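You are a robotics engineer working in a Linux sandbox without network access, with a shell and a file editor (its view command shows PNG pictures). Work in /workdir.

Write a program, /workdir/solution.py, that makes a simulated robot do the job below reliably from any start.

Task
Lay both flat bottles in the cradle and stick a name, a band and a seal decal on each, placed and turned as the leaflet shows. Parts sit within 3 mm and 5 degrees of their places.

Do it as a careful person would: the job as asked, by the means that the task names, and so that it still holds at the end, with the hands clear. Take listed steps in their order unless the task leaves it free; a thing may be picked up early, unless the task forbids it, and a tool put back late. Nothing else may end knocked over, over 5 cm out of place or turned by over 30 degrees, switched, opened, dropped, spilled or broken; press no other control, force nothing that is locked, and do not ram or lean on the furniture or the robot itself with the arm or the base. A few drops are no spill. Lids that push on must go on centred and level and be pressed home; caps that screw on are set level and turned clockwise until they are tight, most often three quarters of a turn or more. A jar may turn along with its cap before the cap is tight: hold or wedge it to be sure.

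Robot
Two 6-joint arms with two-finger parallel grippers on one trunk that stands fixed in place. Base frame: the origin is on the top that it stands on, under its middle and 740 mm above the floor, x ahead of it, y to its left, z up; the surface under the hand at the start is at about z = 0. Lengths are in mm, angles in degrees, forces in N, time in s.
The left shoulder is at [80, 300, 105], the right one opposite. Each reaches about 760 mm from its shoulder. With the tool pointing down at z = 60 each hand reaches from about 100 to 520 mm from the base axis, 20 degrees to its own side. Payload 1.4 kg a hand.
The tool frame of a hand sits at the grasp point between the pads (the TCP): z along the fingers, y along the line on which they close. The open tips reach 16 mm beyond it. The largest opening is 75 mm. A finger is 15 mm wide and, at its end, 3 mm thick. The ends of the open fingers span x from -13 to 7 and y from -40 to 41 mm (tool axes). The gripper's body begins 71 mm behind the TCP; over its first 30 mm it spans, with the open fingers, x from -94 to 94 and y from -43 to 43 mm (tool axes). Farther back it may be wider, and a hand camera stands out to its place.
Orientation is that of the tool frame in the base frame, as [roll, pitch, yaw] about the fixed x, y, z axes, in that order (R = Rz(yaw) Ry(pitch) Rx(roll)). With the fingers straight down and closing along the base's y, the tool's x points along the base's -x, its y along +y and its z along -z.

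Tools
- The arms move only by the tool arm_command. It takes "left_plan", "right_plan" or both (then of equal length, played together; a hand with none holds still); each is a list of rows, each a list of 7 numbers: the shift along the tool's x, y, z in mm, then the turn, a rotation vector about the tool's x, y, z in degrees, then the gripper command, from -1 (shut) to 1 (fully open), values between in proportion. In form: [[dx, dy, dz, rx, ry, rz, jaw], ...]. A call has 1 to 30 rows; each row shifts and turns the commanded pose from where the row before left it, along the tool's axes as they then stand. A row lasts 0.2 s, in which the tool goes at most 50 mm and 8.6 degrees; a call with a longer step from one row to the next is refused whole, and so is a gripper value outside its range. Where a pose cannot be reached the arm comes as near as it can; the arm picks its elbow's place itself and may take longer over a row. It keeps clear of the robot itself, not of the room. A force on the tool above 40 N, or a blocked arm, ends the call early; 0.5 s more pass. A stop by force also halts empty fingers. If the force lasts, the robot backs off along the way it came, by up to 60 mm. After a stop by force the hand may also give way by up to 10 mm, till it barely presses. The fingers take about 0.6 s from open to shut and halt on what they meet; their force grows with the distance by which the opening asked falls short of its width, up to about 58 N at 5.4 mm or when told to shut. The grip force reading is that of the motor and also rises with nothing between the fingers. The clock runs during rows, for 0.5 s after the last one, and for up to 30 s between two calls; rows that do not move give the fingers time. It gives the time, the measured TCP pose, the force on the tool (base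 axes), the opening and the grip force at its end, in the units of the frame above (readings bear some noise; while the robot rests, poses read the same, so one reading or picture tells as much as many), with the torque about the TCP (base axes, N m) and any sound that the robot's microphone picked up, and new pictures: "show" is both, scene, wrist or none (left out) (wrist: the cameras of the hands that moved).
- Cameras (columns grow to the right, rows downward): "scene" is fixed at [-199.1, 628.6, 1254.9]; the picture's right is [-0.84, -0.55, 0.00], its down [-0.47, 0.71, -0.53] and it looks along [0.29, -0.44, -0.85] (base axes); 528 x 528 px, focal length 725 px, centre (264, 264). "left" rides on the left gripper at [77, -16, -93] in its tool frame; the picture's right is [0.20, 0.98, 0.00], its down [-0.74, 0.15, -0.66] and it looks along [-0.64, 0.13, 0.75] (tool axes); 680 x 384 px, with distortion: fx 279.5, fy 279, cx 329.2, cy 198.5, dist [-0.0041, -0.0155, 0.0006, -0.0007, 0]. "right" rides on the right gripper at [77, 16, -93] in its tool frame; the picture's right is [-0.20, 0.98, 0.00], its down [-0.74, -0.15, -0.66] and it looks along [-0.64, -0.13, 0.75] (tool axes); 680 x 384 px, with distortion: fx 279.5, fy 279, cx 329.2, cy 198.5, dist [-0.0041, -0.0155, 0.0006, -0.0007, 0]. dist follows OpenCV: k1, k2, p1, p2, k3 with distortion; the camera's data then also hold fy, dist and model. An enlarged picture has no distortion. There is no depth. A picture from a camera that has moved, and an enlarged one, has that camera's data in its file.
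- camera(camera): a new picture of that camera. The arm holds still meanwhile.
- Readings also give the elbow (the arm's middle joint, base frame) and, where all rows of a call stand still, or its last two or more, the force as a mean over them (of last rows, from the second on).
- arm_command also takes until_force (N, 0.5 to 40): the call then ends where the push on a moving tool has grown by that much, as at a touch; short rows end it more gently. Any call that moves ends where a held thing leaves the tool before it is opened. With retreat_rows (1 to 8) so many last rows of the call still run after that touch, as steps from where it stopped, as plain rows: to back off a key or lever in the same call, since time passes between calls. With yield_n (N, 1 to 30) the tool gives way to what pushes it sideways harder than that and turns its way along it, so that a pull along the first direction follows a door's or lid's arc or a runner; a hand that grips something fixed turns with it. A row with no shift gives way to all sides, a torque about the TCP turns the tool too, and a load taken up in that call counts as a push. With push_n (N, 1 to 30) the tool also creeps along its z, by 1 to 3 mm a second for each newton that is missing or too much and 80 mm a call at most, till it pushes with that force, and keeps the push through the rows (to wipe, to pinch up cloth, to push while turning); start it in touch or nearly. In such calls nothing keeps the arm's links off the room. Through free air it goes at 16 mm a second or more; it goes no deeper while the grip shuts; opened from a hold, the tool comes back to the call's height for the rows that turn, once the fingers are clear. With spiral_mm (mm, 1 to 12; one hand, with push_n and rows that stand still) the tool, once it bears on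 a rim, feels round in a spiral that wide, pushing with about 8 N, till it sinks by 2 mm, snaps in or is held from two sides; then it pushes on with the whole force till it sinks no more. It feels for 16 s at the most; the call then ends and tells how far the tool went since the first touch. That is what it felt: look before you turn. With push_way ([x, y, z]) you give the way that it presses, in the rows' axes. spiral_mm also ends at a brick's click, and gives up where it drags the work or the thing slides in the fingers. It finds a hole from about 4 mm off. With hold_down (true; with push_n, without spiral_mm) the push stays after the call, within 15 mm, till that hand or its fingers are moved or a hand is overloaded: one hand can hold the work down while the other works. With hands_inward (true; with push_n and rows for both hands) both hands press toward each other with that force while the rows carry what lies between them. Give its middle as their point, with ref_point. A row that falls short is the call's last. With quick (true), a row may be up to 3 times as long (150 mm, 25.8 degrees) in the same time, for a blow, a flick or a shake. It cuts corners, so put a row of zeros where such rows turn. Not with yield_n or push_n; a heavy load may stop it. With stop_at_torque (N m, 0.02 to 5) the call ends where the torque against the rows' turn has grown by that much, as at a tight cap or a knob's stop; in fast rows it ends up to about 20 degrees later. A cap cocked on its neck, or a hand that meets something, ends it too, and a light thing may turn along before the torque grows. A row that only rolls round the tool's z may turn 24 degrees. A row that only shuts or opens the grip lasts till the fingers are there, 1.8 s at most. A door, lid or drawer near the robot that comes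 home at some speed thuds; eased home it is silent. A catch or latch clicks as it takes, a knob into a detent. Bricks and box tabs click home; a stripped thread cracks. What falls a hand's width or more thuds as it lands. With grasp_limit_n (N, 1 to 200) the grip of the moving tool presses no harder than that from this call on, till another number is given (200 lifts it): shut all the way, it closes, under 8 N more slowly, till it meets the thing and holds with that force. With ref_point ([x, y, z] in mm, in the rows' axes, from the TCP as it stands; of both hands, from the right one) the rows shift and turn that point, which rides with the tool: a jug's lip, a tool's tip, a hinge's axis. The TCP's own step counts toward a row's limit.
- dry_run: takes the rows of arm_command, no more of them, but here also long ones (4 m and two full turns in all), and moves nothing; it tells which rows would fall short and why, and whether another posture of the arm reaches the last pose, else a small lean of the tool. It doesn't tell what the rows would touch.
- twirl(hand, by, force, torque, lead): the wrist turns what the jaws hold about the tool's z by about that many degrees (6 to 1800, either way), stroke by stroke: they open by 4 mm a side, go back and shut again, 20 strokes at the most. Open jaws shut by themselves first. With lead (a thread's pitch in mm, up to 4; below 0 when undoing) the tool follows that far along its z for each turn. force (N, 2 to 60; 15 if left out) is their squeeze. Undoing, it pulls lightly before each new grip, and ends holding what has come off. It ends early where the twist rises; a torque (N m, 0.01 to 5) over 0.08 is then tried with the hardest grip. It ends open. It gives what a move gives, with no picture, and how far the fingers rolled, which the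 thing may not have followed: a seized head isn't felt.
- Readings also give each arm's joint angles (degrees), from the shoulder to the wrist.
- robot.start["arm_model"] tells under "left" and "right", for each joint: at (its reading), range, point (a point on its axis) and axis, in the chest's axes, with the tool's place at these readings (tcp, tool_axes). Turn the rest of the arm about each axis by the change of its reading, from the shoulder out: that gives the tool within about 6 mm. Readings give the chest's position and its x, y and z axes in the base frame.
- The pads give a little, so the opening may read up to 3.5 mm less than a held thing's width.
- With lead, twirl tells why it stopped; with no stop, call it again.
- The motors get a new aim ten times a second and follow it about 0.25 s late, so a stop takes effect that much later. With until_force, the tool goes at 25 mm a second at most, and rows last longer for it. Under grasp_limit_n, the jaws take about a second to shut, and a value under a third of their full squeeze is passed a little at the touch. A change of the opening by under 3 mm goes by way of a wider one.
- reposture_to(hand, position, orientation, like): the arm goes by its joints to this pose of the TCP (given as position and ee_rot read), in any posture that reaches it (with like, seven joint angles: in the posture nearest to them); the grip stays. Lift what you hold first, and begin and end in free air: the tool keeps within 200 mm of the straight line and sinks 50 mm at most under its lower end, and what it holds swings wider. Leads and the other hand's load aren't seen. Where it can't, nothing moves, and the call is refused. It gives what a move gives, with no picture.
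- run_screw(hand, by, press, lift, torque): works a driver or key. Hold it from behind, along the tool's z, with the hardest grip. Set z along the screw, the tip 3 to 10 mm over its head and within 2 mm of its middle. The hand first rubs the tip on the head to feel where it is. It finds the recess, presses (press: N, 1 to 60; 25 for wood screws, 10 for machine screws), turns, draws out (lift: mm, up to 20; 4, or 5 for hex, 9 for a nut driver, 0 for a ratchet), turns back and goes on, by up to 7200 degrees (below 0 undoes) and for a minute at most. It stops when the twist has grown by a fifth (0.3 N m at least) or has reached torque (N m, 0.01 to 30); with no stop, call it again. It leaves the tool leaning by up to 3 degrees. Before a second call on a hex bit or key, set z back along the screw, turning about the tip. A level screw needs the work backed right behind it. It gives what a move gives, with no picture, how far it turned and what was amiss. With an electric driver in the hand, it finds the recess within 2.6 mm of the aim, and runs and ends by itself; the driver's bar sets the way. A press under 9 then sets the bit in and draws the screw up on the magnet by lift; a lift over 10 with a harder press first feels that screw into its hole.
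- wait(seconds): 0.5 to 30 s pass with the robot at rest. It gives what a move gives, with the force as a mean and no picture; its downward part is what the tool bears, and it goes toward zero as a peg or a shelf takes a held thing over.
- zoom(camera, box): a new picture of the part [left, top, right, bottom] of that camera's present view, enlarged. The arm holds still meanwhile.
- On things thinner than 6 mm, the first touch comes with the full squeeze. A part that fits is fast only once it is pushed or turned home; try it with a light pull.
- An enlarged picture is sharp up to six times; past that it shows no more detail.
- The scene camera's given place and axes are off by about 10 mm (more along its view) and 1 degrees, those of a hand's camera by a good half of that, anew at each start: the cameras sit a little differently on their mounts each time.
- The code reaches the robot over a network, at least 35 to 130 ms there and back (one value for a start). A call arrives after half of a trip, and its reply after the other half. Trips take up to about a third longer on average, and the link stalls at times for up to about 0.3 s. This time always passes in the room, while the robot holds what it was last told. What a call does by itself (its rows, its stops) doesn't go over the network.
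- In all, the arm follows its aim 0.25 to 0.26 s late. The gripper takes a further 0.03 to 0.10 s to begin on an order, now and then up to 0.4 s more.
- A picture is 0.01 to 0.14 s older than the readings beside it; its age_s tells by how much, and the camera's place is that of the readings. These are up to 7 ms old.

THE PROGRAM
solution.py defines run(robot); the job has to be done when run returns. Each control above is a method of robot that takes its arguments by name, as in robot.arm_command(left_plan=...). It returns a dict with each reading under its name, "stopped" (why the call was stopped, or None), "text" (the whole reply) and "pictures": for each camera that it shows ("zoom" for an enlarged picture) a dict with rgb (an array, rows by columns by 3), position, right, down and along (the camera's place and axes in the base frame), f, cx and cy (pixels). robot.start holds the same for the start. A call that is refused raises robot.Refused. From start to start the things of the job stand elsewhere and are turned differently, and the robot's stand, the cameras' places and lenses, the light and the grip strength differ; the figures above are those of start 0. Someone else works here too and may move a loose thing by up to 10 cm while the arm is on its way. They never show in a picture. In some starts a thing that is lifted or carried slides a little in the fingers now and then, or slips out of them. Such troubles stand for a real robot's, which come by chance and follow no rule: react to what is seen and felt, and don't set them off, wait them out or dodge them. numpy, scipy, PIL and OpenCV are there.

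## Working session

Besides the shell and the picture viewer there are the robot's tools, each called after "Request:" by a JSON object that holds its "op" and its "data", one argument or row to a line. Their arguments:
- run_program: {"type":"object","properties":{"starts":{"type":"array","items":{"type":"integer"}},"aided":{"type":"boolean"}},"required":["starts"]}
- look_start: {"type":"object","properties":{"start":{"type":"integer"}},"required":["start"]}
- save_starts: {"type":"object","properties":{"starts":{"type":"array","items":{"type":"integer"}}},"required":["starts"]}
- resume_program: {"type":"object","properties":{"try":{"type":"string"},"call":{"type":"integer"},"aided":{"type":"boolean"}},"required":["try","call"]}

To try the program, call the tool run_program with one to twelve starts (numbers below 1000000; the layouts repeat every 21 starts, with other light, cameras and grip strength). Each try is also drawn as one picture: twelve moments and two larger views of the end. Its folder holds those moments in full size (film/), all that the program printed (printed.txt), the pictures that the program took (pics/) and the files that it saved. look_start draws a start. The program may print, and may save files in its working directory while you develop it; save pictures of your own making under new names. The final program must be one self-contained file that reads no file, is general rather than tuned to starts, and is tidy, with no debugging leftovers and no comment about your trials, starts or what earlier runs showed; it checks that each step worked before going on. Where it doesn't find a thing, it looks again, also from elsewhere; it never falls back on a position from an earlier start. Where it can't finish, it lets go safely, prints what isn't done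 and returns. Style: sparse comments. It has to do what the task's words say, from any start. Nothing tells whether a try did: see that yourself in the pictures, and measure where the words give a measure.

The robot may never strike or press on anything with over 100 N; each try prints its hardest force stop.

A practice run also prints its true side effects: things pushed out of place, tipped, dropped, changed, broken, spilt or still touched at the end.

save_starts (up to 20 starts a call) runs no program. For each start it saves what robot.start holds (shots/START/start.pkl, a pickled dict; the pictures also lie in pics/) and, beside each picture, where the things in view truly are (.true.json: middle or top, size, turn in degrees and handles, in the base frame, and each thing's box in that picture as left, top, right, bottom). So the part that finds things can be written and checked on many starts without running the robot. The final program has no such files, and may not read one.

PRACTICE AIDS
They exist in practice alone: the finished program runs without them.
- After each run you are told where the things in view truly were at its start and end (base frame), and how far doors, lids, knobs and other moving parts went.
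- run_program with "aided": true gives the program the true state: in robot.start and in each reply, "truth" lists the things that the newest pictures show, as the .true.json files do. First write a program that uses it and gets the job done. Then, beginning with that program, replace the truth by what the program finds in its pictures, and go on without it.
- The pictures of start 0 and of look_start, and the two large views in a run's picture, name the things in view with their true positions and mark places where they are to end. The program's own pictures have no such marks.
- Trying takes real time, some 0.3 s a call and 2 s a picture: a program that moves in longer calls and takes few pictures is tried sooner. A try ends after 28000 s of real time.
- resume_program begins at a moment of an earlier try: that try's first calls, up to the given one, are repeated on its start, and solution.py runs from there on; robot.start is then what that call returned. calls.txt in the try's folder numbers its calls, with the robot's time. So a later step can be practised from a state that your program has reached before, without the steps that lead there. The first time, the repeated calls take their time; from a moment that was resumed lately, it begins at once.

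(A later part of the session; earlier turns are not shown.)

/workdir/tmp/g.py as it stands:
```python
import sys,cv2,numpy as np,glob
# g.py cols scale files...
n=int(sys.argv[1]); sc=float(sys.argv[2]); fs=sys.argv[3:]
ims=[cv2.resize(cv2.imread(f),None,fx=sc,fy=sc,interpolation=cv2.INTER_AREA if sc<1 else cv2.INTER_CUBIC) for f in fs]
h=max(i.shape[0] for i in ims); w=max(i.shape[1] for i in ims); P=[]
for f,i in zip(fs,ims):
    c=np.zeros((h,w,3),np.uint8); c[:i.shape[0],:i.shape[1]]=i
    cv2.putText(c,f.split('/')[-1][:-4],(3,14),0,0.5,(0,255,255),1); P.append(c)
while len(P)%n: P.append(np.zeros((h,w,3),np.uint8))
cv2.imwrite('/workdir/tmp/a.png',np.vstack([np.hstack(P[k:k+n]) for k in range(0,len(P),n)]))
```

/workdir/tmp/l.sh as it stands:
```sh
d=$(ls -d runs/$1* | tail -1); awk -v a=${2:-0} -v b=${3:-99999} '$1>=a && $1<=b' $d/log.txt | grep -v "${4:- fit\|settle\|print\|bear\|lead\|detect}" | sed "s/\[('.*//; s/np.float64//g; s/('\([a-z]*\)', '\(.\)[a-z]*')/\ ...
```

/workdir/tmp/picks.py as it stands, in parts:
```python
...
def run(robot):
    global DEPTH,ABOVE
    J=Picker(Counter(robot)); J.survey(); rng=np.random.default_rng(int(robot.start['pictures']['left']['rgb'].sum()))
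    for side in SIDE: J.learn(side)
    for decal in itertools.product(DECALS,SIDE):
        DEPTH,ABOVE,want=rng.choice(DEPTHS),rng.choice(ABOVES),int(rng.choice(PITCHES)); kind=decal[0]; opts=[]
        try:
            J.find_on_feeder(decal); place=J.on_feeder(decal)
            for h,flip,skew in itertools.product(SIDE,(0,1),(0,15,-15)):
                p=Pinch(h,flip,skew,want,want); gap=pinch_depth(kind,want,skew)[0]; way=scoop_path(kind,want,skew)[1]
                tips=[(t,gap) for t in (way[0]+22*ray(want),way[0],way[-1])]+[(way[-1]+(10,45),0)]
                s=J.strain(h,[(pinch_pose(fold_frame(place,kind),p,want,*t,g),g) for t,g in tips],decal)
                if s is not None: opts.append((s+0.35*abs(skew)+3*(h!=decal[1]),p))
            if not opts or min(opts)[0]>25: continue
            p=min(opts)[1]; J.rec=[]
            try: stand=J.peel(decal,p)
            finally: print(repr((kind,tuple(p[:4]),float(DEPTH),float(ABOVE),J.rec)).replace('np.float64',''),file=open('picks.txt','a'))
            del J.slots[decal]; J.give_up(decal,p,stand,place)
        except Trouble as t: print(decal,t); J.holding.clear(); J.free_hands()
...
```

```bash
cd /workdir && sh tmp/l.sh 135_start120 0 1000 ' fit\|settle\|print\|detect\|try\|lead\|stops so far\|bear\|pin 0\|seat error\|dab\|loose\|lookout' | awk '$1>=100 && $1<=200 || $1>=443' | cut -c1-150 | head -120; cat tmp/q1.py; cat tmp/q22.py; cat dev/layouts.py
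```

```text
104 held [ 0.22 -0.14 -0.28 0.1 0.51 -0.25]
107 held [-0.04 -0.05 -0.09 0.06 0.5 -0.22]
110 held [-0.18 -0.01 -0.01 0.07 0.47 -0.2 ]
117 held [-0.26 0.03 0.12 0.13 0.39 -0.17]
122 held [-0.28 0.01 0.35 0.1 0.14 -0.12]
131 CHECKPOINT bottles 131 t 208.2
133 effort left 109.7737404622049 70 [179.61 183.01 29.42]
135 effort right 72.54596263958354 0.0 [ 326.16 -225.1 -5.39]
135 better place 41.887186459927165 Hold(hand='right', end=-1, tilt=55) (array([ 310. , -275.1]), -36.0)
158 conveyed [ 303.02 -276.58 -35.22] 
164 slid Hold(hand='right', end=-1, tilt=55) [56.19 29.97] [ 303.71 -276.61 -35.36] 
164 effort right 37.31245983765205 0.0 [ 303.71 -276.61 -35.36]
164 better place 7.3124598376520495 None False
165 CHECKPOINT feeders 165 t 277.8
170 measure r name-l 0.98 [-0.06 -0.03 -0.05] 1.0 true None 
170 pin 25 (9.600000000000001, (24, 60, 270, (23.99782408323138), 18.227315680530566, 0.0))
170 name-l 15.597689559837804 Pinch(hand='right', flip=1, skew=0, pick=40, lay=55) None
186 stand [-7.45 8.98] 11.483939017397992
188 measure r name-l 0.17 [0. 0. 0.] 0.0 true None 
443 TROUBLE band-l the decal couldn't be held down
467 pin 1 ((30.612097465993813), (48, 90, 300, (8.58790253400619), 43.71825467284391, 0.0))
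476 let go [-5.27 4.07] 8.1 41 9 [-8.45 0.88] [[-8.5, 0.9], [-8.5, 0.9], [-8.5, 0.9], [-18.7, 0.9]]
486 measure r band-l 0.98 [ 0.53 -0.32 0.76] 1.0 true None 
486 pin 78 ((8.275340983073402), (12, 300, 0, (16.5246590169266), 17.219474309662203, 0.0))
486 band-l 0.4 Pinch(hand='left', flip=0, skew=0, pick=45, lay=50) None
510 stand [-1.09 5.23] 4.471981668140932
512 measure l band-l 0.95 [-3.28 -2.51 -1.74] 1.0 true None 
512 TROUBLE band-l the decal stayed on the feeder
517 measure r band-l 0.98 [10.14 -0.68 -1.8 ] 1.0 true None 
517 pin 58 ((12.631117714466942), (24, 270, 180, (16.96888228553306), 20.202839854256894, 0.0))
517 band-l 6.550000000000001 Pinch(hand='left', flip=1, skew=-15, pick=45, lay=55) None
540 stand [-1.52 6.46] 5.638247251184848
542 measure l band-l 0.89 [-2.13 -0.23 0.57] 1.0 true None 
542 TROUBLE band-l the decal stayed on the feeder
545 measure l band-l 0.29 [ 5.95 -1.16 0.53] 1.0 true None 
548 measure l band-l 0.97 [12.95 -0.81 0.51] 1.0 true None 
552 effort right inf 0.0 [ 304.51 -276.72 -35.31]
552 better place 250 None False
552 TROUBLE band-l no hand can carry it there
555 measure r band-l 0.99 [-0.08 0.03 -0.03] 1.0 true None 
557 effort right inf 0.0 [ 304.45 -276.74 -35.34]
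557 better place 250 None False
557 TROUBLE band-l no hand can carry it there
560 measure r band-l 0.99 [-0.04 0.04 -0.02] 1.0 true None 
562 effort right inf 0.0 [ 304.5 -276.74 -35.33]
562 better place 250 None False
562 TROUBLE band-l no hand can carry it there
565 measure r band-l 0.99 [-0.04 0.01 0.05] 1.0 true None 
567 effort right inf 0.0 [ 304.49 -276.75 -35.32]
567 better place 250 None False
567 TROUBLE band-l no hand can carry it there
570 measure r band-l 0.99 [-0.02 -0. -0.03] 1.0 true None 
572 effort right inf 0.0 [ 304.51 -276.64 -35.32]
572 better place 250 None False
572 TROUBLE band-l no hand can carry it there
575 measure r band-l 0.99 [ 0.03 -0.13 -0.06] 1.0 true None 
577 effort right inf 0.0 [ 304.5 -276.67 -35.33]
577 better place 250 None False
577 TROUBLE band-l no hand can carry it there
578 CHECKPOINT bandleft 578 t 1235.7
583 measure r band-r 0.92 [-0.06 -0.07 -0.07] 1.0 true None 
583 pin 53 ((11.653429777944858), (24, 240, 0, (17.946570222055144), 16.346819338368704, 0.0))
583 band-r 5.700720621594371 Pinch(hand='left', flip=1, skew=0, pick=30, lay=50) None
603 stand [-3.75 2.69] 4.586995028979394
605 measure l band-r 0.19 [0. 0. 0.] 0.0 true None 
628 measure r band-r 0.87 [-1.24 0.38 0.47] 0.4 true ([1.0, 1.0], 0, 66.0, 0) 
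628 pin 52 ((13.138670639234853), (24, 240, 0, (16.46132936076515), 16.555755117982386, 0.0))
635 let go [-2.64 3.65] 10.5 41 9 [-6.09 0.76] [[-6.8, 0.8], [-6.8, 0.8], [-6.8, 0.8], [-18.7, 0.8]]
644 measure r band-r 0.93 [-1.23 0.79 0.37] 1.0 true ([-1.0, 1.0], 0, 60.0, 0) 
665 CHECKPOINT bandright 665 t 1385.6
670 measure r seal-l 0.99 [-0.16 0.07 -0.03] 1.0 true None 
672 pin 80 ((12.161680644778794), (12, 240, 330, (12.638319355221206), 21.53689266575057, 0.0))
672 pin 27 ((18.25880092713173), (24, 240, 30, (13.33648619084548), 19.233587291325193, (3.990574235954419)))
672 stopover 44.0 (2.5, Pinch(hand='left', flip=1, skew=0, pick=30, lay=50)) 6.95 Pinch(hand='left', flip=0, skew=-15, pick=50, lay=50)
672 seal-l 42.69206579872682 Pinch(hand='left', flip=0, skew=-15, pick=50, lay=50) [-37.5 44. ]
686 stand [-3.72 4.73] 6.015560975746807
688 measure l seal-l 0.17 [0. 0. 0.] 0.0 true None 
704 pin 22 ((20.285380922643093), (24, 240, 30, (11.725074290439846), 19.232985497106995, (4.820910426165874)))
712 let go [-2.4 5.77] 6.7 39 9 [-5.85 2.88] [[-7.5, 2.8], [-7.5, 2.8], [-7.5, 2.8], [-16.7, 2.8]]
722 measure r seal-l 1.0 [ 1.61 -0.4 0.61] 1.0 true None 
722 pin 81 ((12.174099772913184), (12, 240, 330, (12.625900227086817), 21.599262730502645, 0.0))
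722 seal-l 3.2539777077751637 Pinch(hand='left', flip=1, skew=0, pick=30, lay=50) None
740 stand [-2.99 2.47] 3.8286266027904134
742 measure l seal-l 0.15 [0. 0. 0.] 0.0 true None 
762 measure r seal-l 0.27 [-9.47 -7.67 -4.16] 0.8 true ([13.0, 2.0], 6, 67.0, 31) 
763 measure l seal-l 0.39 [ 9.81 -3.06 17.34] 1.8 true ([13.0, 2.0], 6, 67.0, 31) 
766 measure r seal-l 0.95 [11.12 0.7 6.31] 5.1 true ([13.0, 2.0], 6, 67.0, 31) 
766 now [-1.58 -0.58 -0.98 0.08 0.02 0.06] aim [-1.1 0. 0. 0. 0. 0. ]
774 measure r seal-l 0.95 [11.19 0.75 6.4 ] 5.1 true ([13.0, 2.0], 6, 67.0, 31) 
774 now [-12.63 0.97 -1.37 -0.1 0.12 -6.06] aim [-12.5 0.38 -0.48 0. 0. -6.28]
781 measure r seal-l 0.95 [11.21 0.78 6.4 ] 5.2 true ([13.0, 2.0], 6, 67.0, 31) 
781 pin 156 (4.800000000000001, (12, 210, 0, (41.7277939167886), 17.86668363570024, 0.0))
788 let go [-44.46 -13.07] 3.0 18 9 [-47.9 -15.97] [[-47.9, -16.0], [-47.9, -16.0], [-47.9, -16.0], [-47.9, -16.0]]
797 measure r seal-l 0.22 [0. 0. 0.] 0.0 true ([12.0, 2.0], 5, 60.0, 0) 
800 measure r seal-l 0.19 [0. 0. 0.] 0.0 true ([12.0, 2.0], 5, 60.0, 0) 
803 measure r seal-l 0.19 [0. 0. 0.] 0.0 true ([12.0, 2.0], 5, 60.0, 0) 
804 CHECKPOINT sealleft 804 t 1631.5
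809 measure r seal-r 0.98 [ 0.02 -0.04 0.02] 1.0 true None 
809 pin 85 ((9.630665857757904), (12, 210, 330, (15.169334142242096), 16.487958892849306, 0.0))
809 seal-r 13.039861682917278 Pinch(hand='left', flip=1, skew=-15, pick=35, lay=50) None
827 stand [-1.03 4.31] 3.315669384034909
829 measure l seal-r 0.18 [0. 0. 0.] 0.0 true None 
844 measure r seal-r 0.98 [0.26 1.46 0.11] 2.0 true ([3.0, 2.0], 0, 65.0, 1) 
844 now [-0. 0.5 1.73 -0.02 -0.3 0.01] aim [-1.1 0. 0. 0. 0. 0. ]
850 measure r seal-r 0.98 [-0.08 -0.74 0.1 ] 2.2 true ([2.0, -1.0], 0, 66.0, 6) 
850 pin 81 ((10.62640993101034), (12, 210, 330, (14.173590068989661), 16.376038008730305, 0.0))
858 let go [-2.31 4.54] 9.4 52 9 [-5.76 1.65] [[-5.8, 1.6], [-5.8, 1.6], [-5.8, 1.6], [-16.7, 1.6]]
867 measure r seal-r 0.98 [-0.24 -0.71 -0.36] 1.0 true ([0.0, -1.0], 0, 60.0, 0) 
888 CHECKPOINT sealright 888 t 1783.3
890 astray feeder-r 1.1212976658886453
913 conveyed [ 324.52 -220.81 -3.82] 
919 slid Hold(hand='right', end=-1, tilt=55) [58.25 31.48] [ 325.14 -222.31 -3.8 ] 
919 astray feeder-r 0.058603360222245444
924 measure r name-l 0.88 [ 0.46 -0.42 0.23] 1.0 true ([1.0, 0.0], 0, 60.0, 0) 
927 measure r band-l 0.25 [0. 0. 0.] 0.0 true None 
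930 measure r band-l 0.22 [0. 0. 0.] 0.0 true None 
933 measure r band-l 0.22 [0. 0. 0.] 0.0 true None 
936 measure r seal-l 0.22 [0. 0. 0.] 0.0 true ([12.0, 2.0], 5, 60.0, 0) 
939 measure r seal-l 0.2 [0. 0. 0.] 0.0 true ([12.0, 2.0], 5, 60.0, 0) 
942 measure r seal-l 0.2 [0. 0. 0.] 0.0 true ([12.0, 2.0], 5, 60.0, 0) 
import sys; sys.path.insert(0,'/workdir')
import solution as S; S.OFFLINE=1
from solution import *
def offline(path,run=None):
    n,d=S.undump(path); J=Labeller.__new__(Labeller); J.__dict__.update(d)
    J.q=lambda h:J.cmd[h]; J.opening=lambda h:J.gap[h]
    return J
if __name__=='__main__':
    J=offline('runs/087_start42/sealright.pkl'); key=('feeder','right'); home=J.homes[key]; start=J.belief.thing(key)
    print(home[:2,3],yaw_of(home),start[:2,3],yaw_of(start))
    print('start',J.choose_hold(key,[start],50),'home',J.choose_hold(key,[home],50))
    pl=stages(start,home); print([round(J.floor_gap(key,T),1) for T in pl])
    print(J.choose_hold(key,[start,between(start,home,.5),home],50))
    for k in J.things(): print(k,J.belief.x[J.belief.at[k]])
import sys,time; sys.path.insert(0,'/workdir/tmp')
from q1 import *
S.note=lambda *a: a[0]!='pin' and print('   ',*a)
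for run in sys.argv[1:]:
  for name,decal in (('nameright',('band','left')),('bandright',('seal','left'))):
    J=offline('runs/%s/%s.pkl'%(run,name)); t=time.time(); goal=J.on_bottle(decal)
    ways=J.ways_to_carry(decal,goal,[]); print(run,decal,len(ways),ways[0],J.first_pinned(ways,decal[0],goal),time.time()-t)
    r=J.choose_stopover(decal,[]); print('->',r and (r[0],r[1][1][:2,3]),time.time()-t)
import json
import functools
@functools.cache
def layout(s):
    T={}
    for c in ['scene','left','right']:
        for t in json.load(open(f'/workdir/shots/{s}/pics/000_{c}.true.json'))['things']:
            T[(t['name'],tuple(t['centre']))]=t
    L={'y0':{2:-60}.get(s)}
    for (n,c),t in T.items():
        if n=='decal squeegee': L['y0']=c[1]
    for (n,c),t in T.items():
        h='left' if c[1]>L['y0'] else 'right'
        if n=='decal feeder': L['feeder',h]=(c[0],c[1],t['yaw']+90)
        if n=='flat red bottle': L['bottle',h]=(c[0],c[1],t['yaw']+90)
        if n=='leaflet': L['leaflet']=(c[0],c[1],t['yaw']+90)
        for k in ('name','band','seal'):
            if n.endswith(k+' decal'): L[k,h]=c[:2]
    return L
```

View /workdir/runs/135_start120/film.png

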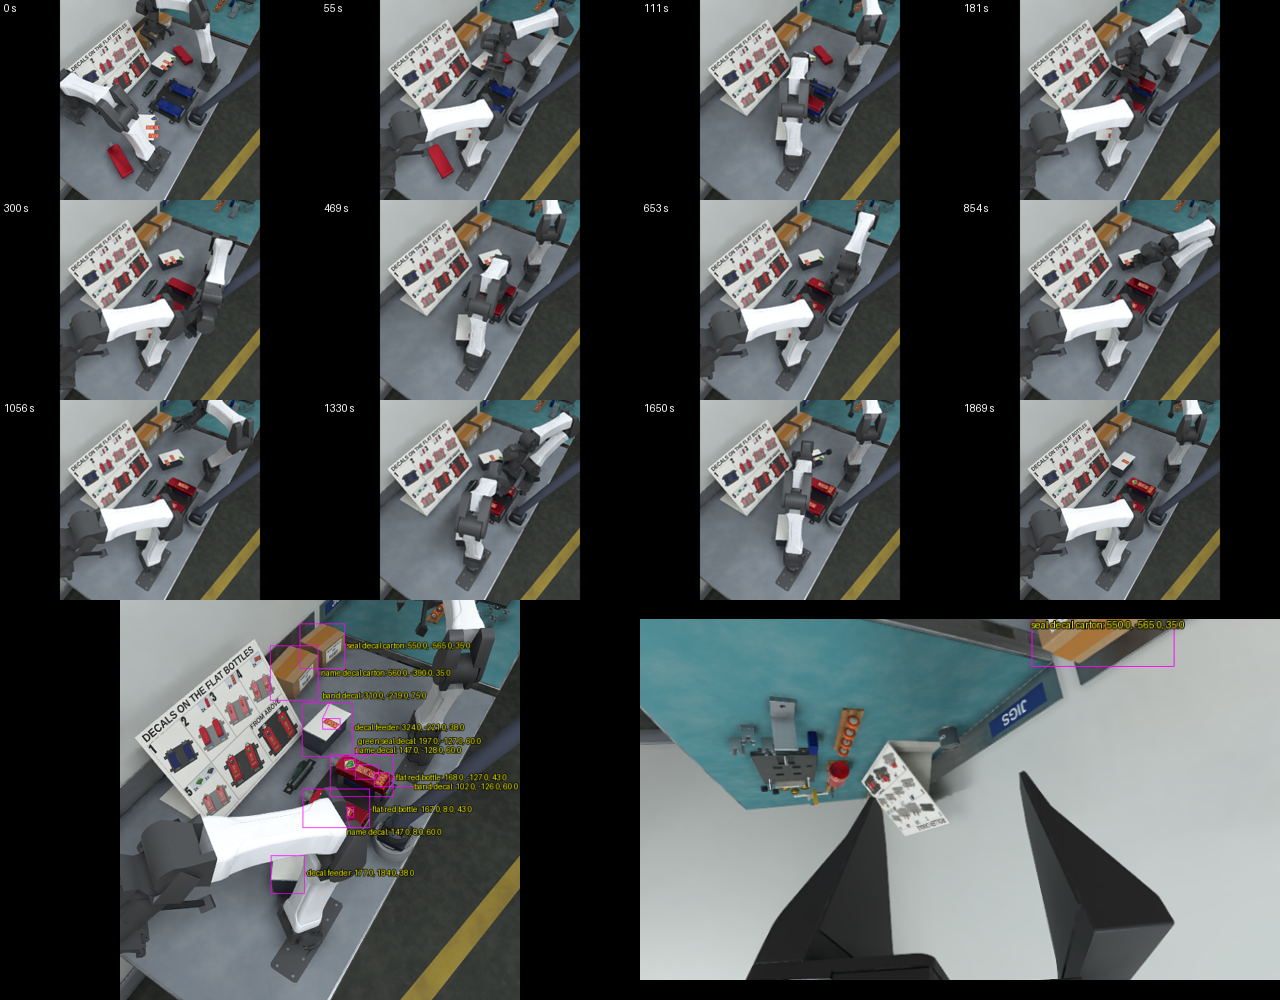

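```bash
cd /workdir && ls runs/135_start120/ov | awk '{n=$1+0} n>=470 && n<=545' | tr '\n' ' '; cat tmp/common.py; grep -n "" runs/135_start120/calls.txt | sed -n '488,513p' | cut -c1-150; sh tmp/l.sh 135_start120 486 512 'xxx\|stops so far' | cut -c1-130
```

```text
472.jpg 485.jpg 486match.jpg 492.jpg 498.jpg 502.jpg 512match.jpg 516.jpg 517match.jpg 523.jpg 528.jpg 532.jpg 542match.jpg 544.jpg 545match.jpg class Dev(Labeller):
    def spy(self,tag,decal,h):
        v=self.shoot(h,apply(self.tool(h),[TIP+(i,j,k) for i in (-30,30) for j in (-25,25) for k in (-15,30)]))
        t=[x for x in truth(self,decal[0])]; p=self.tool(h)[:3,3]; t=min(t,key=lambda x:np.linalg.norm(np.array(x[1])-p)) if t else None
        keep('spy_'+tag,v.rgb); note('spy',tag,t and (np.array(t[1]).astype(int).tolist(),t[2],t[3]),'gap',self.opening(h),'tip',apply(self.tool(h),TIP).round(1),'F',self.reply[h+'_ft_force'])
def resume(robot,path):
    J=restore(Dev,robot,path)
    for h in SIDE:
        if h not in J.holding: J.cmd[h]=J.q(h); J.resync(h)
    return J
def release(J,decal,P,press,gap=6):
    h,kind=P.hand,decal[0]; F=fold_frame(J.on_bottle(decal),kind)
    if press: J.bear(h,press); J.spy('pressed',decal,h)
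    J.grip(h,gap); J.spy('open',decal,h); del J.holding[h]
    T=J.tool(h); z=apply(inv(F)@T,TIP)[2]
    T=shifted(T,*(F[:3,:3]@(-DECALS[kind].flap-4,0,max(0,6-z))))
    J.glide(h,[T],2); J.spy('off',decal,h)
    J.glide(h,[shifted(T,z=25)],5); J.update(J.shoot(h)); J.spy('end',decal,h); J.measure(h,decal,J.on_bottle(decal))
def attach(robot,path):
    J=restore(Dev,robot,path)
    for h in SIDE: J.cmd[h]=J.q(h); J.gap[h]=J.opening(h) if J.opening(h)>1 else 0
    J.adrift=set(); return J
def tr(J,decal,h):
    r=J.robot.zoom(camera=h,box=[250,150,420,246]); t=truth(J,decal[0]); p=J.tool(h)[:3,3]
    t=min(t,key=lambda x:np.linalg.norm(np.array(x[1])-p)) if t else None
    return t and (np.array(t[1]).astype(int).tolist(),t[2],t[3])
def creep(J,decal,h,d,n,tag=''):
    F=fold_frame(J.on_bottle(decal),decal[0])
    for k in range(n):
        T=shifted(forward(h,J.cmd[h]),*(F[:3,:3]@np.array(d,float))); q=inverse(h,T); J.send(h,[(q+J.cmd[h])/2,q,q,q])
        lag=F[:3,:3].T@tip_error(forward(h,J.q(h)),forward(h,J.cmd[h]))[:3]
        note('creep',tag,'tip',apply(inv(F)@J.tool(h),TIP).round(1),'lag',lag.round(1),(J.cmd[h]-J.q(h)).round(1),'F',(F[:3,:3].T@J.reply[h+'_ft_force']).round(1),tr(J,decal,h))

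def side_view(J,h,point,dirs,dist=120,margin=20):
    eye=OTHER[h]; mount=J.belief.mount(eye); rng=np.random.default_rng(2); opts=[]
    space=J.space(eye,other=J.body(h)+(0,0,0,22)); mask=finger_mask(J.lens[eye],mount,J.gap[eye],4)
    for _ in range(9000):
        d0=np.array(dirs[rng.integers(len(dirs))],float); d0/=np.linalg.norm(d0)
        d=d0+rng.normal(0,0.25,3); d/=np.linalg.norm(d); far=rng.uniform(0.9,1.8)
        x=np.cross(-d,(0,0,1)); x/=np.linalg.norm(x); D=np.c_[x,np.cross(-d,x),-d]
        R=D@rot('z',rng.uniform(0,360))@rot('x',rng.uniform(-28,10))@rot('y',rng.uniform(-35,35))
        C=pose(R,point+d*far*dist); q=inverse(eye,C@inv(mount))
        if joint_room(q)>4:
            uv=J.lens[eye].pixel(apply(inv(C),point+np.array([(i,j,k) for i in (-20,20) for j in (-10,10) for k in (0,20)])))
            if (J.lens[eye].inside(uv,10)&(sample(mask,uv)<0.5)).all(): opts.append((math.degrees(math.acos(d@d0))+20*far,C))
    for c,C in sorted(opts,key=lambda o:o[0]):
        q=J.belief.joints(eye,C@inv(mount))
        if joint_room(q)>3 and space.clearance(q)>margin:
            note('side view',c,C[:3,3]-point); J.travel(eye,q,False); J.update(J.shoot(eye)); return
    note('no side view')
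def side(J,tag,decal,h,a=34):
    v=J.shoot(OTHER[h],patch(J.on_bottle(decal)@pose(None,(-6,0,0)),a,12,6)); keep('side_'+tag,v.rgb)
    t=truth(J,decal[0]); p=J.tool(h)[:3,3]; t=min(t,key=lambda x:np.linalg.norm(np.array(x[1])-p)) if t else None
    F=fold_frame(J.on_bottle(decal),decal[0]); f=J.prints[decal].find(v,inv(J.belief.camera(v))@J.on_bottle(decal),held=True,reach=12)
    note('side',tag,t and (np.array(t[1]).astype(int).tolist(),t[2],t[3]),'gap',J.opening(h),'tip',apply(inv(F)@J.tool(h),TIP).round(1),'seen',round(f[0],2),f[1],round(f[2],1))
def step(J,decal,h,d,n,tag='',pic=True):
    F=fold_frame(J.on_bottle(decal),decal[0])
    for k in range(n):
        T=shifted(forward(h,J.cmd[h]),*(F[:3,:3]@np.array(d,float))); q=inverse(h,T); J.send(h,[(q+J.cmd[h])/2,q,q,q])
        if pic: side(J,'%s%d'%(tag,k),decal,h); note('      F',(F[:3,:3].T@J.reply[h+'_ft_force']).round(1))
def variant():
    n=int(open('/workdir/tmp/variant').read()); open('/workdir/tmp/variant','w').write(str(n+1)); note('VARIANT',n); return n
488:488 907.2 s arm_command
489:489 914.4 s arm_command
490:490 915.8 s arm_command
491:491 916.6 s reposture_to
492:492 916.8 s camera
493:493 918.6 s arm_command
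494:494 919.6 s arm_command
495:495 920.6 s arm_command
496:496 921.7 s arm_command
497:497 922.7 s arm_command
498:498 922.8 s camera
499:499 925.1 s arm_command
500:500 926.1 s arm_command
501:501 927.1 s arm_command
502:502 927.2 s camera
503:503 928.9 s arm_command
504:504 929.9 s arm_command
505:505 931.7 s arm_command
506:506 932.8 s arm_command
507:507 933.8 s arm_command
508:508 934.8 s arm_command
509:509 936.3 s arm_command
510:510 937.1 s arm_command
511:511 940.5 s arm_command
512:512 940.6 s zoom
513:513 949.2 s arm_command
486 measure r band-l 0.98 [ 0.53 -0.32 0.76] 1.0 true None 
486 pin 78 ((8.275340983073402), (12, 300, 0, (16.5246590169266), 17.219474309662203, 0.0))
486 band-l 0.4 Pinch(hand='left', flip=0, skew=0, pick=45, lay=50) None
492 fit {feeder-r: [177, 196, 0.86], bottle-r: [1, 11, 0.25]} 1.2
493 try [-0.3 1.2 -0.9 -0.2 -0.1 0.1]
494 try [ 1.7 -3.7 0.6 0.4 -0.1 -0.1]
495 try [ 0.2 1.3 -0.1 -0.1 -0.2 -0.1]
496 try [-0. -0.8 0.9 -0. -0. -0.2]
497 try [-0.1 1.1 -1.1 -0.1 0. -0.1]
497 settle 4 [-0.1 1.1 -1.1 -0.1 0. -0.1]
498 fit {feeder-r: [160, 188, 0.86], bottle-r: [2, 9, 0.79]} 1.6
499 try [-1.3 0.3 0.1 -0.2 0.1 -0.1]
500 try [ 1.1 -1. 0. 0.1 -0.1 0. ]
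501 try [-0.8 0.3 0.8 -0.3 -0.1 0. ]
501 settle 2 [-0.8 0.3 0.8 -0.3 -0.1 0. ]
502 fit {feeder-r: [171, 195, 0.88]} 1.3
503 try [ 1.4 -1.6 0.5 0.3 -0.1 -0.1]
504 try [-0.8 0.2 0.4 -0.1 -0.1 -0.1]
504 settle 1 [-0.8 0.2 0.4 -0.1 -0.1 -0.1]
505 try [ 0.2 3.3 -0.3 -0.2 -0.2 0.1]
506 try [ 0.2 2.2 -0.8 -0.1 -0.1 -0. ]
507 try [ 0.4 2.2 -0.5 -0.1 -0. -0. ]
508 try [ 0.2 -0.6 -0.6 0.2 0.3 -0.2]
508 settle 3 [ 0.2 -0.6 -0.6 0.2 0.3 -0.2]
510 stand [-1.09 5.23] 4.471981668140932
512 measure l band-l 0.95 [-3.28 -2.51 -1.74] 1.0 true None 
512 TROUBLE band-l the decal stayed on the feeder
```

```bash
cd /workdir && ls runs/135_start120/pics | grep png | awk '{n=$1+0} n>=490 && n<=600' | tr '\n' ' '; python tmp/g.py 2 1 runs/135_start120/ov/{486match,502,512match,542match}.jpg
```

```text
509_right.png 511_right.png 514_right.png 523_left.png 537_right.png 538_zoom.png 544_left.png 550_left.png 554_left.png 564_zoom.png 569_right.png 570_zoom.png 576_left.png 581_left.png 585_left.png 595_zoom.png 597_left.png 598_zoom.png 
```

View /workdir/tmp/a.png

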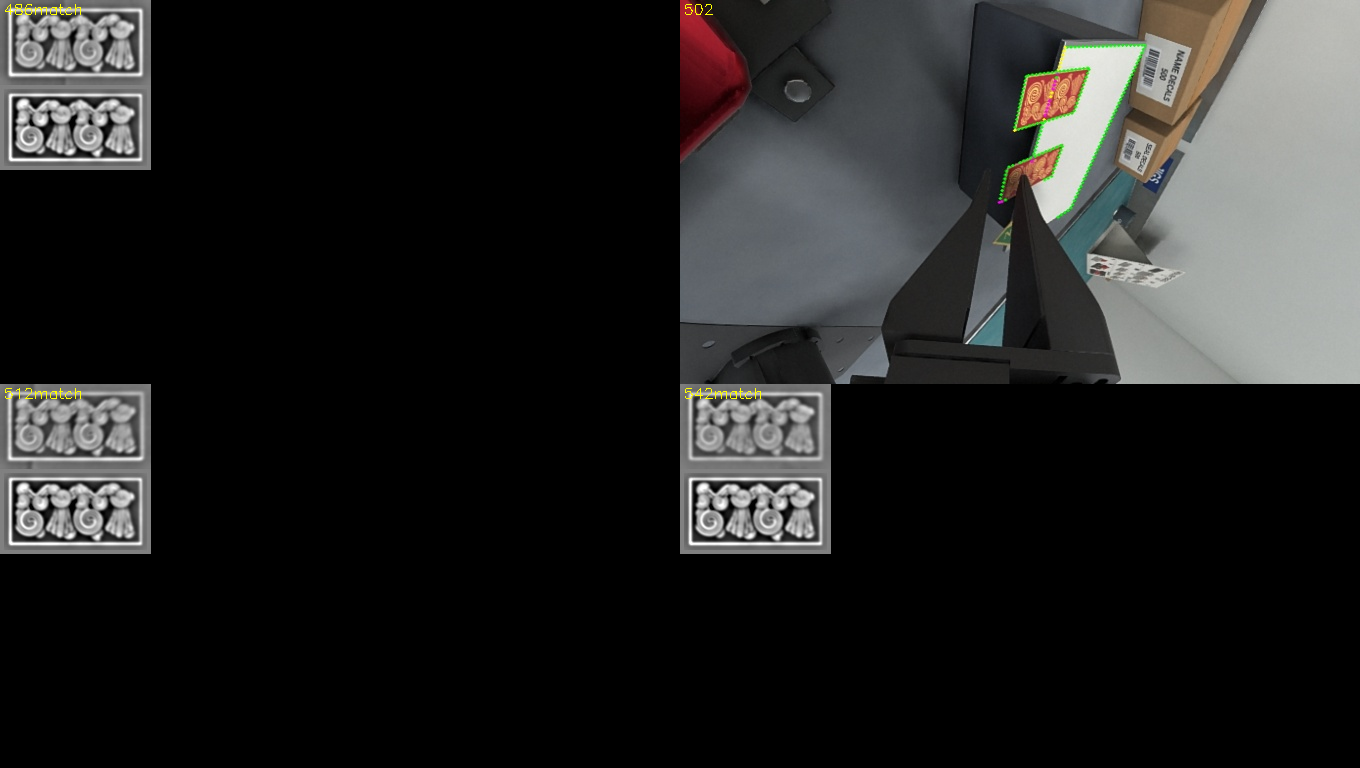

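```bash
cd /workdir && for d in $(grep -l "stopover" runs/1[23]*/log.txt); do echo $d; grep "stopover\|Pinch\|stand\|measure . \(('band', 'left')\|('seal', 'left')\)\|TROUBLE\|let go" $d | grep -v "pin " | sed "s/np.float64//g; s/('\([a-z]*\)', '\(.\)[a-z]*')/\1-\2/g; s/  */ /g" | awk '/stopover/{f=1} f' | grep -v "^[0-9]* measure.*true None $\|^[0-9]* stopover" | cut -c1-125 | head -24; done 2>/dev/null | head -150
```

```text
runs/131_start36/log.txt
347 band-l 52.60936800856091 Pinch(hand='right', flip=1, skew=30, pick=45, lay=45) [-37.5 3. ]
366 stand [0.23 9.89] 6.8357005954120345
368 measure r band-l 0.2 [0. 0. 0.] 0.0 true None [('band decal', [127.0, 206.0, 108.0], 28.0, 46), ('band decal', [315.0, -1
392 let go [-4.52 5.47] 7.6 39 9 [-7.7 2.28] [[-8.8, 2.3], [-8.8, 2.3], [-8.8, 2.3], [-18.7, 2.3]]
403 measure r band-l 0.98 [ 1.99 -0.36 -0.55] 1.0 true None [('band decal', [293.0, -224.0, 75.0], -36.0, 0), ('band decal', 
403 band-l 0.1 Pinch(hand='left', flip=0, skew=0, pick=40, lay=50) None
421 stand [-3.25 5.73] 6.1719199946580225
423 measure l band-l 0.32 [-20.15 18.95 0.41] 1.0 true None [('band decal', [295.0, -226.0, 103.0], -37.0, 41), ('band decal'
438 measure r band-l 0.88 [-0.81 0.44 -0.34] 0.4 true ([2.0, 1.0], 0, 66.0, 0) [('band decal', [102.0, 6.0, 66.0], -90.0, 0),
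runs/132_start49/log.txt
366 band-l 65.18619666143543 Pinch(hand='right', flip=1, skew=30, pick=55, lay=40) [-37.5 3. ]
395 stand [-3.08 5.95] 6.6374909104492845
397 measure r band-l 0.15 [0. 0. 0.] 0.0 true None [('band decal', [85.0, 163.0, 108.0], 36.0, 56), ('band decal', [331.0, -2
425 let go [-4.86 5.13] 7.7 36 9 [-7.75 1.68] [[-8.9, 1.7], [-8.9, 1.7], [-8.9, 1.7], [-18.7, 1.7]]
436 measure r band-l 0.84 [ 1.48 -0.59 0.49] 1.0 true None [('band decal', [307.0, -269.0, 75.0], -37.0, 0), ('band decal', [
436 band-l 0.45953418132537255 Pinch(hand='left', flip=0, skew=0, pick=40, lay=50) None
455 stand [-0.62 4.68] 3.4809354750447983
457 measure l band-l 0.29 [-19.05 18.73 -0.79] 1.0 true None [('band decal', [310.0, -272.0, 106.0], -37.0, 41), ('band decal
477 measure r band-l 0.86 [0.05 0.52 0.18] 0.5 true ([2.0, 1.0], 0, 66.0, 0) [('band decal', [103.0, 6.0, 66.0], -90.0, 0), (
runs/133_start36/log.txt
347 band-l 52.561579122188775 Pinch(hand='right', flip=1, skew=30, pick=45, lay=45) [-37.5 3. ]
367 stand [-2.3 9.24] 8.15483888270001
369 measure r band-l 0.21 [0. 0. 0.] 0.0 true None [('band decal', [126.0, 205.0, 107.0], 29.0, 45), ('band decal', [315.0, -
389 let go [-5.66 5.73] 6.6 35 9 [-8.84 2.55] [[-9.5, 2.6], [-9.5, 2.6], [-9.5, 2.6], [-18.7, 2.6]]
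400 measure r band-l 0.98 [ 0.64 0.01 -0.49] 1.0 true None [('band decal', [292.0, -223.0, 75.0], -36.0, 0), ('band decal', [
400 band-l 0.1 Pinch(hand='left', flip=0, skew=0, pick=40, lay=50) None
417 stand [-2.72 3.21] 4.142453459262227
419 measure l band-l 0.32 [-18.05 19.02 -0.13] 1.0 true None [('band decal', [294.0, -224.0, 102.0], -36.0, 40), ('band decal
435 measure r band-l 0.87 [-0.78 -0.91 0.02] 0.4 true ([2.0, 0.0], 0, 66.0, 1) [('band decal', [101.0, 7.0, 66.0], -90.0, 1),
443 let go [-3.09 3.24] 10.6 41 9 [-6.54 0.34] [[-6.8, 0.3], [-6.8, 0.3], [-6.8, 0.3], [-18.7, 0.3]]
454 measure r band-l 0.88 [-0.81 -0.01 0.37] 1.0 true ([-1.0, 0.0], 0, 60.0, 0) [('band decal', [101.0, 10.0, 60.0], -90.0, 0
477 measure r band-l 0.86 [-0.89 0.17 0.32] 1.0 true ([-1.0, 0.0], 0, 60.0, 0) [('band decal', [101.0, 10.0, 60.0], -90.0, 0)
480 TROUBLE seal-l the right arm was stopped on its way
481 TROUBLE seal-l the right arm was stopped on its way
482 TROUBLE seal-l the right arm was stopped on its way
488 TROUBLE seal-l the left arm was stopped on its way
499 TROUBLE seal-l the left arm was stopped on its way
504 TROUBLE seal-l the left arm was stopped on its way
516 measure l seal-l 0.96 [-0.24 0.41 0.2 ] 1.0 true None [('blue seal ', [164.0, 129.0, 75.0], 30.0, 0), ('green seal', [265
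518 seal-l 42.89440815986631 Pinch(hand='left', flip=0, skew=-15, pick=50, lay=50) [-37.5 3. ]
532 stand [-1.75 6.42] 6.041877636753963
534 measure l seal-l 0.18 [0. 0. 0.] 0.0 true None [('blue seal ', [168.0, 131.0, 105.0], 32.0, 50), ('green seal', [265.0, -
565 let go [-3.7 5.69] 6.0 35 9 [-7.15 2.79] [[-8.0, 2.8], [-8.0, 2.8], [-8.0, 2.8], [-16.7, 2.8]]
576 measure r seal-l 0.97 [1.7 2.2 0.87] 1.0 true None [('blue seal ', [294.0, -221.0, 75.0], -35.0, 0), ('green seal', [265.
runs/134_start49/log.txt
366 band-l 65.06620677310963 Pinch(hand='right', flip=1, skew=30, pick=55, lay=40) [-37.5 3. ]
382 stand [-2.97 5.5 ] 6.207134813843249
384 measure r band-l 0.13 [0. 0. 0.] 0.0 true None [('band decal', [82.0, 165.0, 109.0], 37.0, 55), ('band decal', [331.0, -2
409 let go [-5.05 3.13] 8.8 40 9 [-7.95 -0.31] [[-8.0, -0.3], [-8.0, -0.3], [-8.0, -0.3], [-18.7, -0.3]]
420 measure r band-l 0.84 [-0.73 1.78 0.18] 1.0 true None [('band decal', [307.0, -265.0, 75.0], -37.0, 0), ('band decal', [3
420 band-l 0.5977957081022204 Pinch(hand='left', flip=0, skew=0, pick=40, lay=50) None
443 stand [-3.54 3.55] 4.989318872189509
445 measure l band-l 0.29 [-14.1 16.12 -0.3 ] 1.0 true None [('band decal', [308.0, -265.0, 100.0], -38.0, 42), ('band decal'
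460 measure r band-l 0.86 [-0.67 -0.57 -0.34] 0.5 true ([1.0, 0.0], 0, 66.0, 0) [('band decal', [102.0, 7.0, 66.0], -90.0, 0)
468 let go [-3.3 3.18] 10.5 41 9 [-6.75 0.29] [[-6.8, 0.3], [-6.8, 0.3], [-6.8, 0.3], [-18.7, 0.3]]
478 measure l band-l 0.85 [-0.64 0.02 0.09] 1.0 true ([-1.0, -1.0], 0, 60.0, 0) [('band decal', [101.0, 10.0, 60.0], -90.0, 0
501 measure l band-l 0.81 [-0.76 -0.12 0.19] 1.0 true ([-1.0, -1.0], 0, 60.0, 0) [('band decal', [101.0, 10.0, 60.0], -90.0, 
506 measure l seal-l 0.89 [0.34 0.09 0.04] 1.0 true None [('blue seal ', [133.0, 91.0, 75.0], 35.0, 0), ('green seal', [278.0
510 seal-l 45.64208927234474 Pinch(hand='right', flip=1, skew=45, pick=50, lay=50) [-37.5 3. ]
530 stand [-5.33 5.08] 7.322655406156231
532 measure r seal-l 0.13 [0. 0. 0.] 0.0 true None [('blue seal ', [133.0, 92.0, 104.0], 36.0, 51), ('green seal', [278.0, -3
559 let go [-5.79 4.92] 5.2 44 9 [-9.24 2.03] [[-9.2, 2.0], [-9.2, 2.0], [-9.2, 2.0], [-16.7, 2.0]]
570 measure r seal-l 0.99 [-0.19 -0.37 0.35] 1.0 true None [('blue seal ', [306.0, -267.0, 75.0], -37.0, 0), ('green seal', [
570 seal-l 2.5 Pinch(hand='left', flip=1, skew=0, pick=30, lay=50) None
592 stand [-3.83 1.99] 4.31402426595536
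594 measure l seal-l 0.33 [ 4.79 11.24 21.67] 1.0 true None [('blue seal ', [306.0, -267.0, 97.0], -37.0, 31), ('green seal',
614 measure r seal-l 0.99 [0.57 0.14 0.03] 1.2 true ([3.0, 0.0], 0, 65.0, 0) [('blue seal ', [199.0, 6.0, 65.0], -90.0, 0), (
624 let go [-3.92 3.72] 8.3 39 9 [-7.36 0.82] [[-7.4, 0.8], [-7.4, 0.8], [-7.4, 0.8], [-16.7, 0.8]]
634 measure r seal-l 0.97 [ 0.48 -0.15 0.04] 1.0 true ([1.0, 0.0], 0, 60.0, 0) [('blue seal ', [199.0, 8.0, 60.0], -90.0, 0),
runs/135_start112/log.txt
383 band-l 70.6468059158712 Pinch(hand='right', flip=1, skew=30, pick=55, lay=50) [-37.5 3. ]
403 stand [-0.95 6.98] 6.262492883201877
405 measure r band-l 0.17 [0. 0. 0.] 0.0 true None [('band decal', [87.0, 166.0, 108.0], 35.0, 55), ('band decal', [307.0, -2
429 let go [-3.03 4.53] 9.3 48 9 [-6.48 1.64] [[-7.6, 1.6], [-7.6, 1.6], [-7.6, 1.6], [-18.7, 1.6]]
439 measure r band-l 0.96 [2.03 0.24 0.37] 1.0 true None [('band decal', [292.0, -261.0, 75.0], -26.0, 0), ('band decal', [30
439 band-l 31.53104085028299 Pinch(hand='left', flip=1, skew=-15, pick=30, lay=65) None
463 stand [-2.06 2.99] 3.280976830149103
465 measure l band-l 0.14 [0. 0. 0.] 0.0 true None [('band decal', [292.0, -261.0, 101.0], -26.0, 31), ('band decal', [307.0,
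481 measure r band-l 0.87 [-0.47 0.25 0.13] -0.0 true ([3.0, 1.0], 0, 67.0, 0) [('band decal', [101.0, 5.0, 67.0], -90.0, 0),
488 let go [-1.17 3.77] 10.8 57 9 [-5.25 1.87] [[-6.5, 1.9], [-6.5, 1.9], [-6.5, 1.9], [-18.7, 1.9]]
497 measure l band-l 0.83 [-0.36 0.73 0.42] 1.0 true ([-1.0, 1.0], 0, 60.0, 0) [('band decal', [101.0, 9.0, 60.0], -90.0, 0),
523 band-r 16.9863610133426 Pinch(hand='left', flip=0, skew=0, pick=40, lay=65) None
546 stand [-0.2 7.5] 4.971199819129827
592 let go [-1.67 4.87] 9.6 42 9 [-5.75 2.97] [[-7.1, 2.4], [-7.3, 2.1], [-7.6, 1.8], [-18.7, 1.1]]
628 measure r seal-l 1.0 [-0.13 0.02 0.03] 1.0 true None [('blue seal ', [133.0, 92.0, 75.0], 35.0, 0), ('green seal', [269.0
628 seal-l 31.12856662440736 Pinch(hand='left', flip=1, skew=-30, pick=40, lay=50) None
644 stand [-5.82 4.57] 7.399736609234336
646 measure l seal-l 0.17 [0. 0. 0.] 0.0 true None [('blue seal ', [132.0, 91.0, 103.0], 35.0, 41), ('green seal', [269.0, -3
664 measure r seal-l 0.95 [-0.73 -0.88 -1.09] 0.6 true ([2.0, -1.0], -1, 65.0, 0) [('blue seal ', [196.0, 7.0, 65.0], -91.0, 
672 let go [-4.72 5.13] 6.2 43 9 [-8.17 2.23] [[-8.2, 2.2], [-8.2, 2.2], [-8.2, 2.2], [-16.7, 2.2]]
681 measure r seal-l 0.92 [-0.72 -1.59 -0.75] 1.0 true ([0.0, -1.0], -1, 60.0, 0) [('blue seal ', [197.0, 9.0, 60.0], -91.0, 
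709 seal-r 27.01768641835846 Pinch(hand='right', flip=1, skew=0, pick=50, lay=80) None
729 stand [-2.07 4.33] 4.646356282716226
745 let go [-1.68 5.15] 7.3 38 11 [-6.86 4.24] [[-6.9, 4.2], [-7.7, 3.1], [-9.5, 1.3], [-16.7, 0.6]]
runs/135_start120/log.txt
387 band-l 51.97990664658424 Pinch(hand='right', flip=1, skew=30, pick=45, lay=45) [-37.5 3. ]
409 stand [-4.4 5.83] 7.231707021751533
411 measure r band-l 0.15 [0. 0. 0.] 0.0 true None [('band decal', [123.0, 204.0, 105.0], 30.0, 45), ('band decal', [298.0, -
443 TROUBLE band-l the decal couldn't be held down
476 let go [-5.27 4.07] 8.1 41 9 [-8.45 0.88] [[-8.5, 0.9], [-8.5, 0.9], [-8.5, 0.9], [-18.7, 0.9]]
486 measure r band-l 0.98 [ 0.53 -0.32 0.76] 1.0 true None [('band decal', [276.0, -252.0, 75.0], -34.0, 0), ('band decal', [
486 band-l 0.4 Pinch(hand='left', flip=0, skew=0, pick=45, lay=50) None
510 stand [-1.09 5.23] 4.471981668140932
512 measure l band-l 0.95 [-3.28 -2.51 -1.74] 1.0 true None [('band decal', [283.0, -258.0, 75.0], -37.0, 0), ('band decal', 
512 TROUBLE band-l the decal stayed on the feeder
517 measure r band-l 0.98 [10.14 -0.68 -1.8 ] 1.0 true None [('band decal', [283.0, -258.0, 75.0], -37.0, 0), ('band decal', 
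517 band-l 6.550000000000001 Pinch(hand='left', flip=1, skew=-15, pick=45, lay=55) None
540 stand [-1.52 6.46] 5.638247251184848
542 measure l band-l 0.89 [-2.13 -0.23 0.57] 1.0 true None [('band decal', [293.0, -267.0, 75.0], -36.0, 0), ('band decal', [
542 TROUBLE band-l the decal stayed on the feeder
545 measure l band-l 0.29 [ 5.95 -1.16 0.53] 1.0 true None [('band decal', [293.0, -267.0, 75.0], -36.0, 0), ('band decal', [
548 measure l band-l 0.97 [12.95 -0.81 0.51] 1.0 true None [('band decal', [293.0, -267.0, 75.0], -36.0, 0), ('band decal', [
552 TROUBLE band-l no hand can carry it there
555 measure r band-l 0.99 [-0.08 0.03 -0.03] 1.0 true None [('band decal', [293.0, -267.0, 75.0], -36.0, 0), ('band decal', [
557 TROUBLE band-l no hand can carry it there
560 measure r band-l 0.99 [-0.04 0.04 -0.02] 1.0 true None [('band decal', [293.0, -267.0, 75.0], -36.0, 0), ('band decal', [
562 TROUBLE band-l no hand can carry it there
565 measure r band-l 0.99 [-0.04 0.01 0.05] 1.0 true None [('band decal', [293.0, -267.0, 75.0], -36.0, 0), ('band decal', [2
567 TROUBLE band-l no hand can carry it there
```

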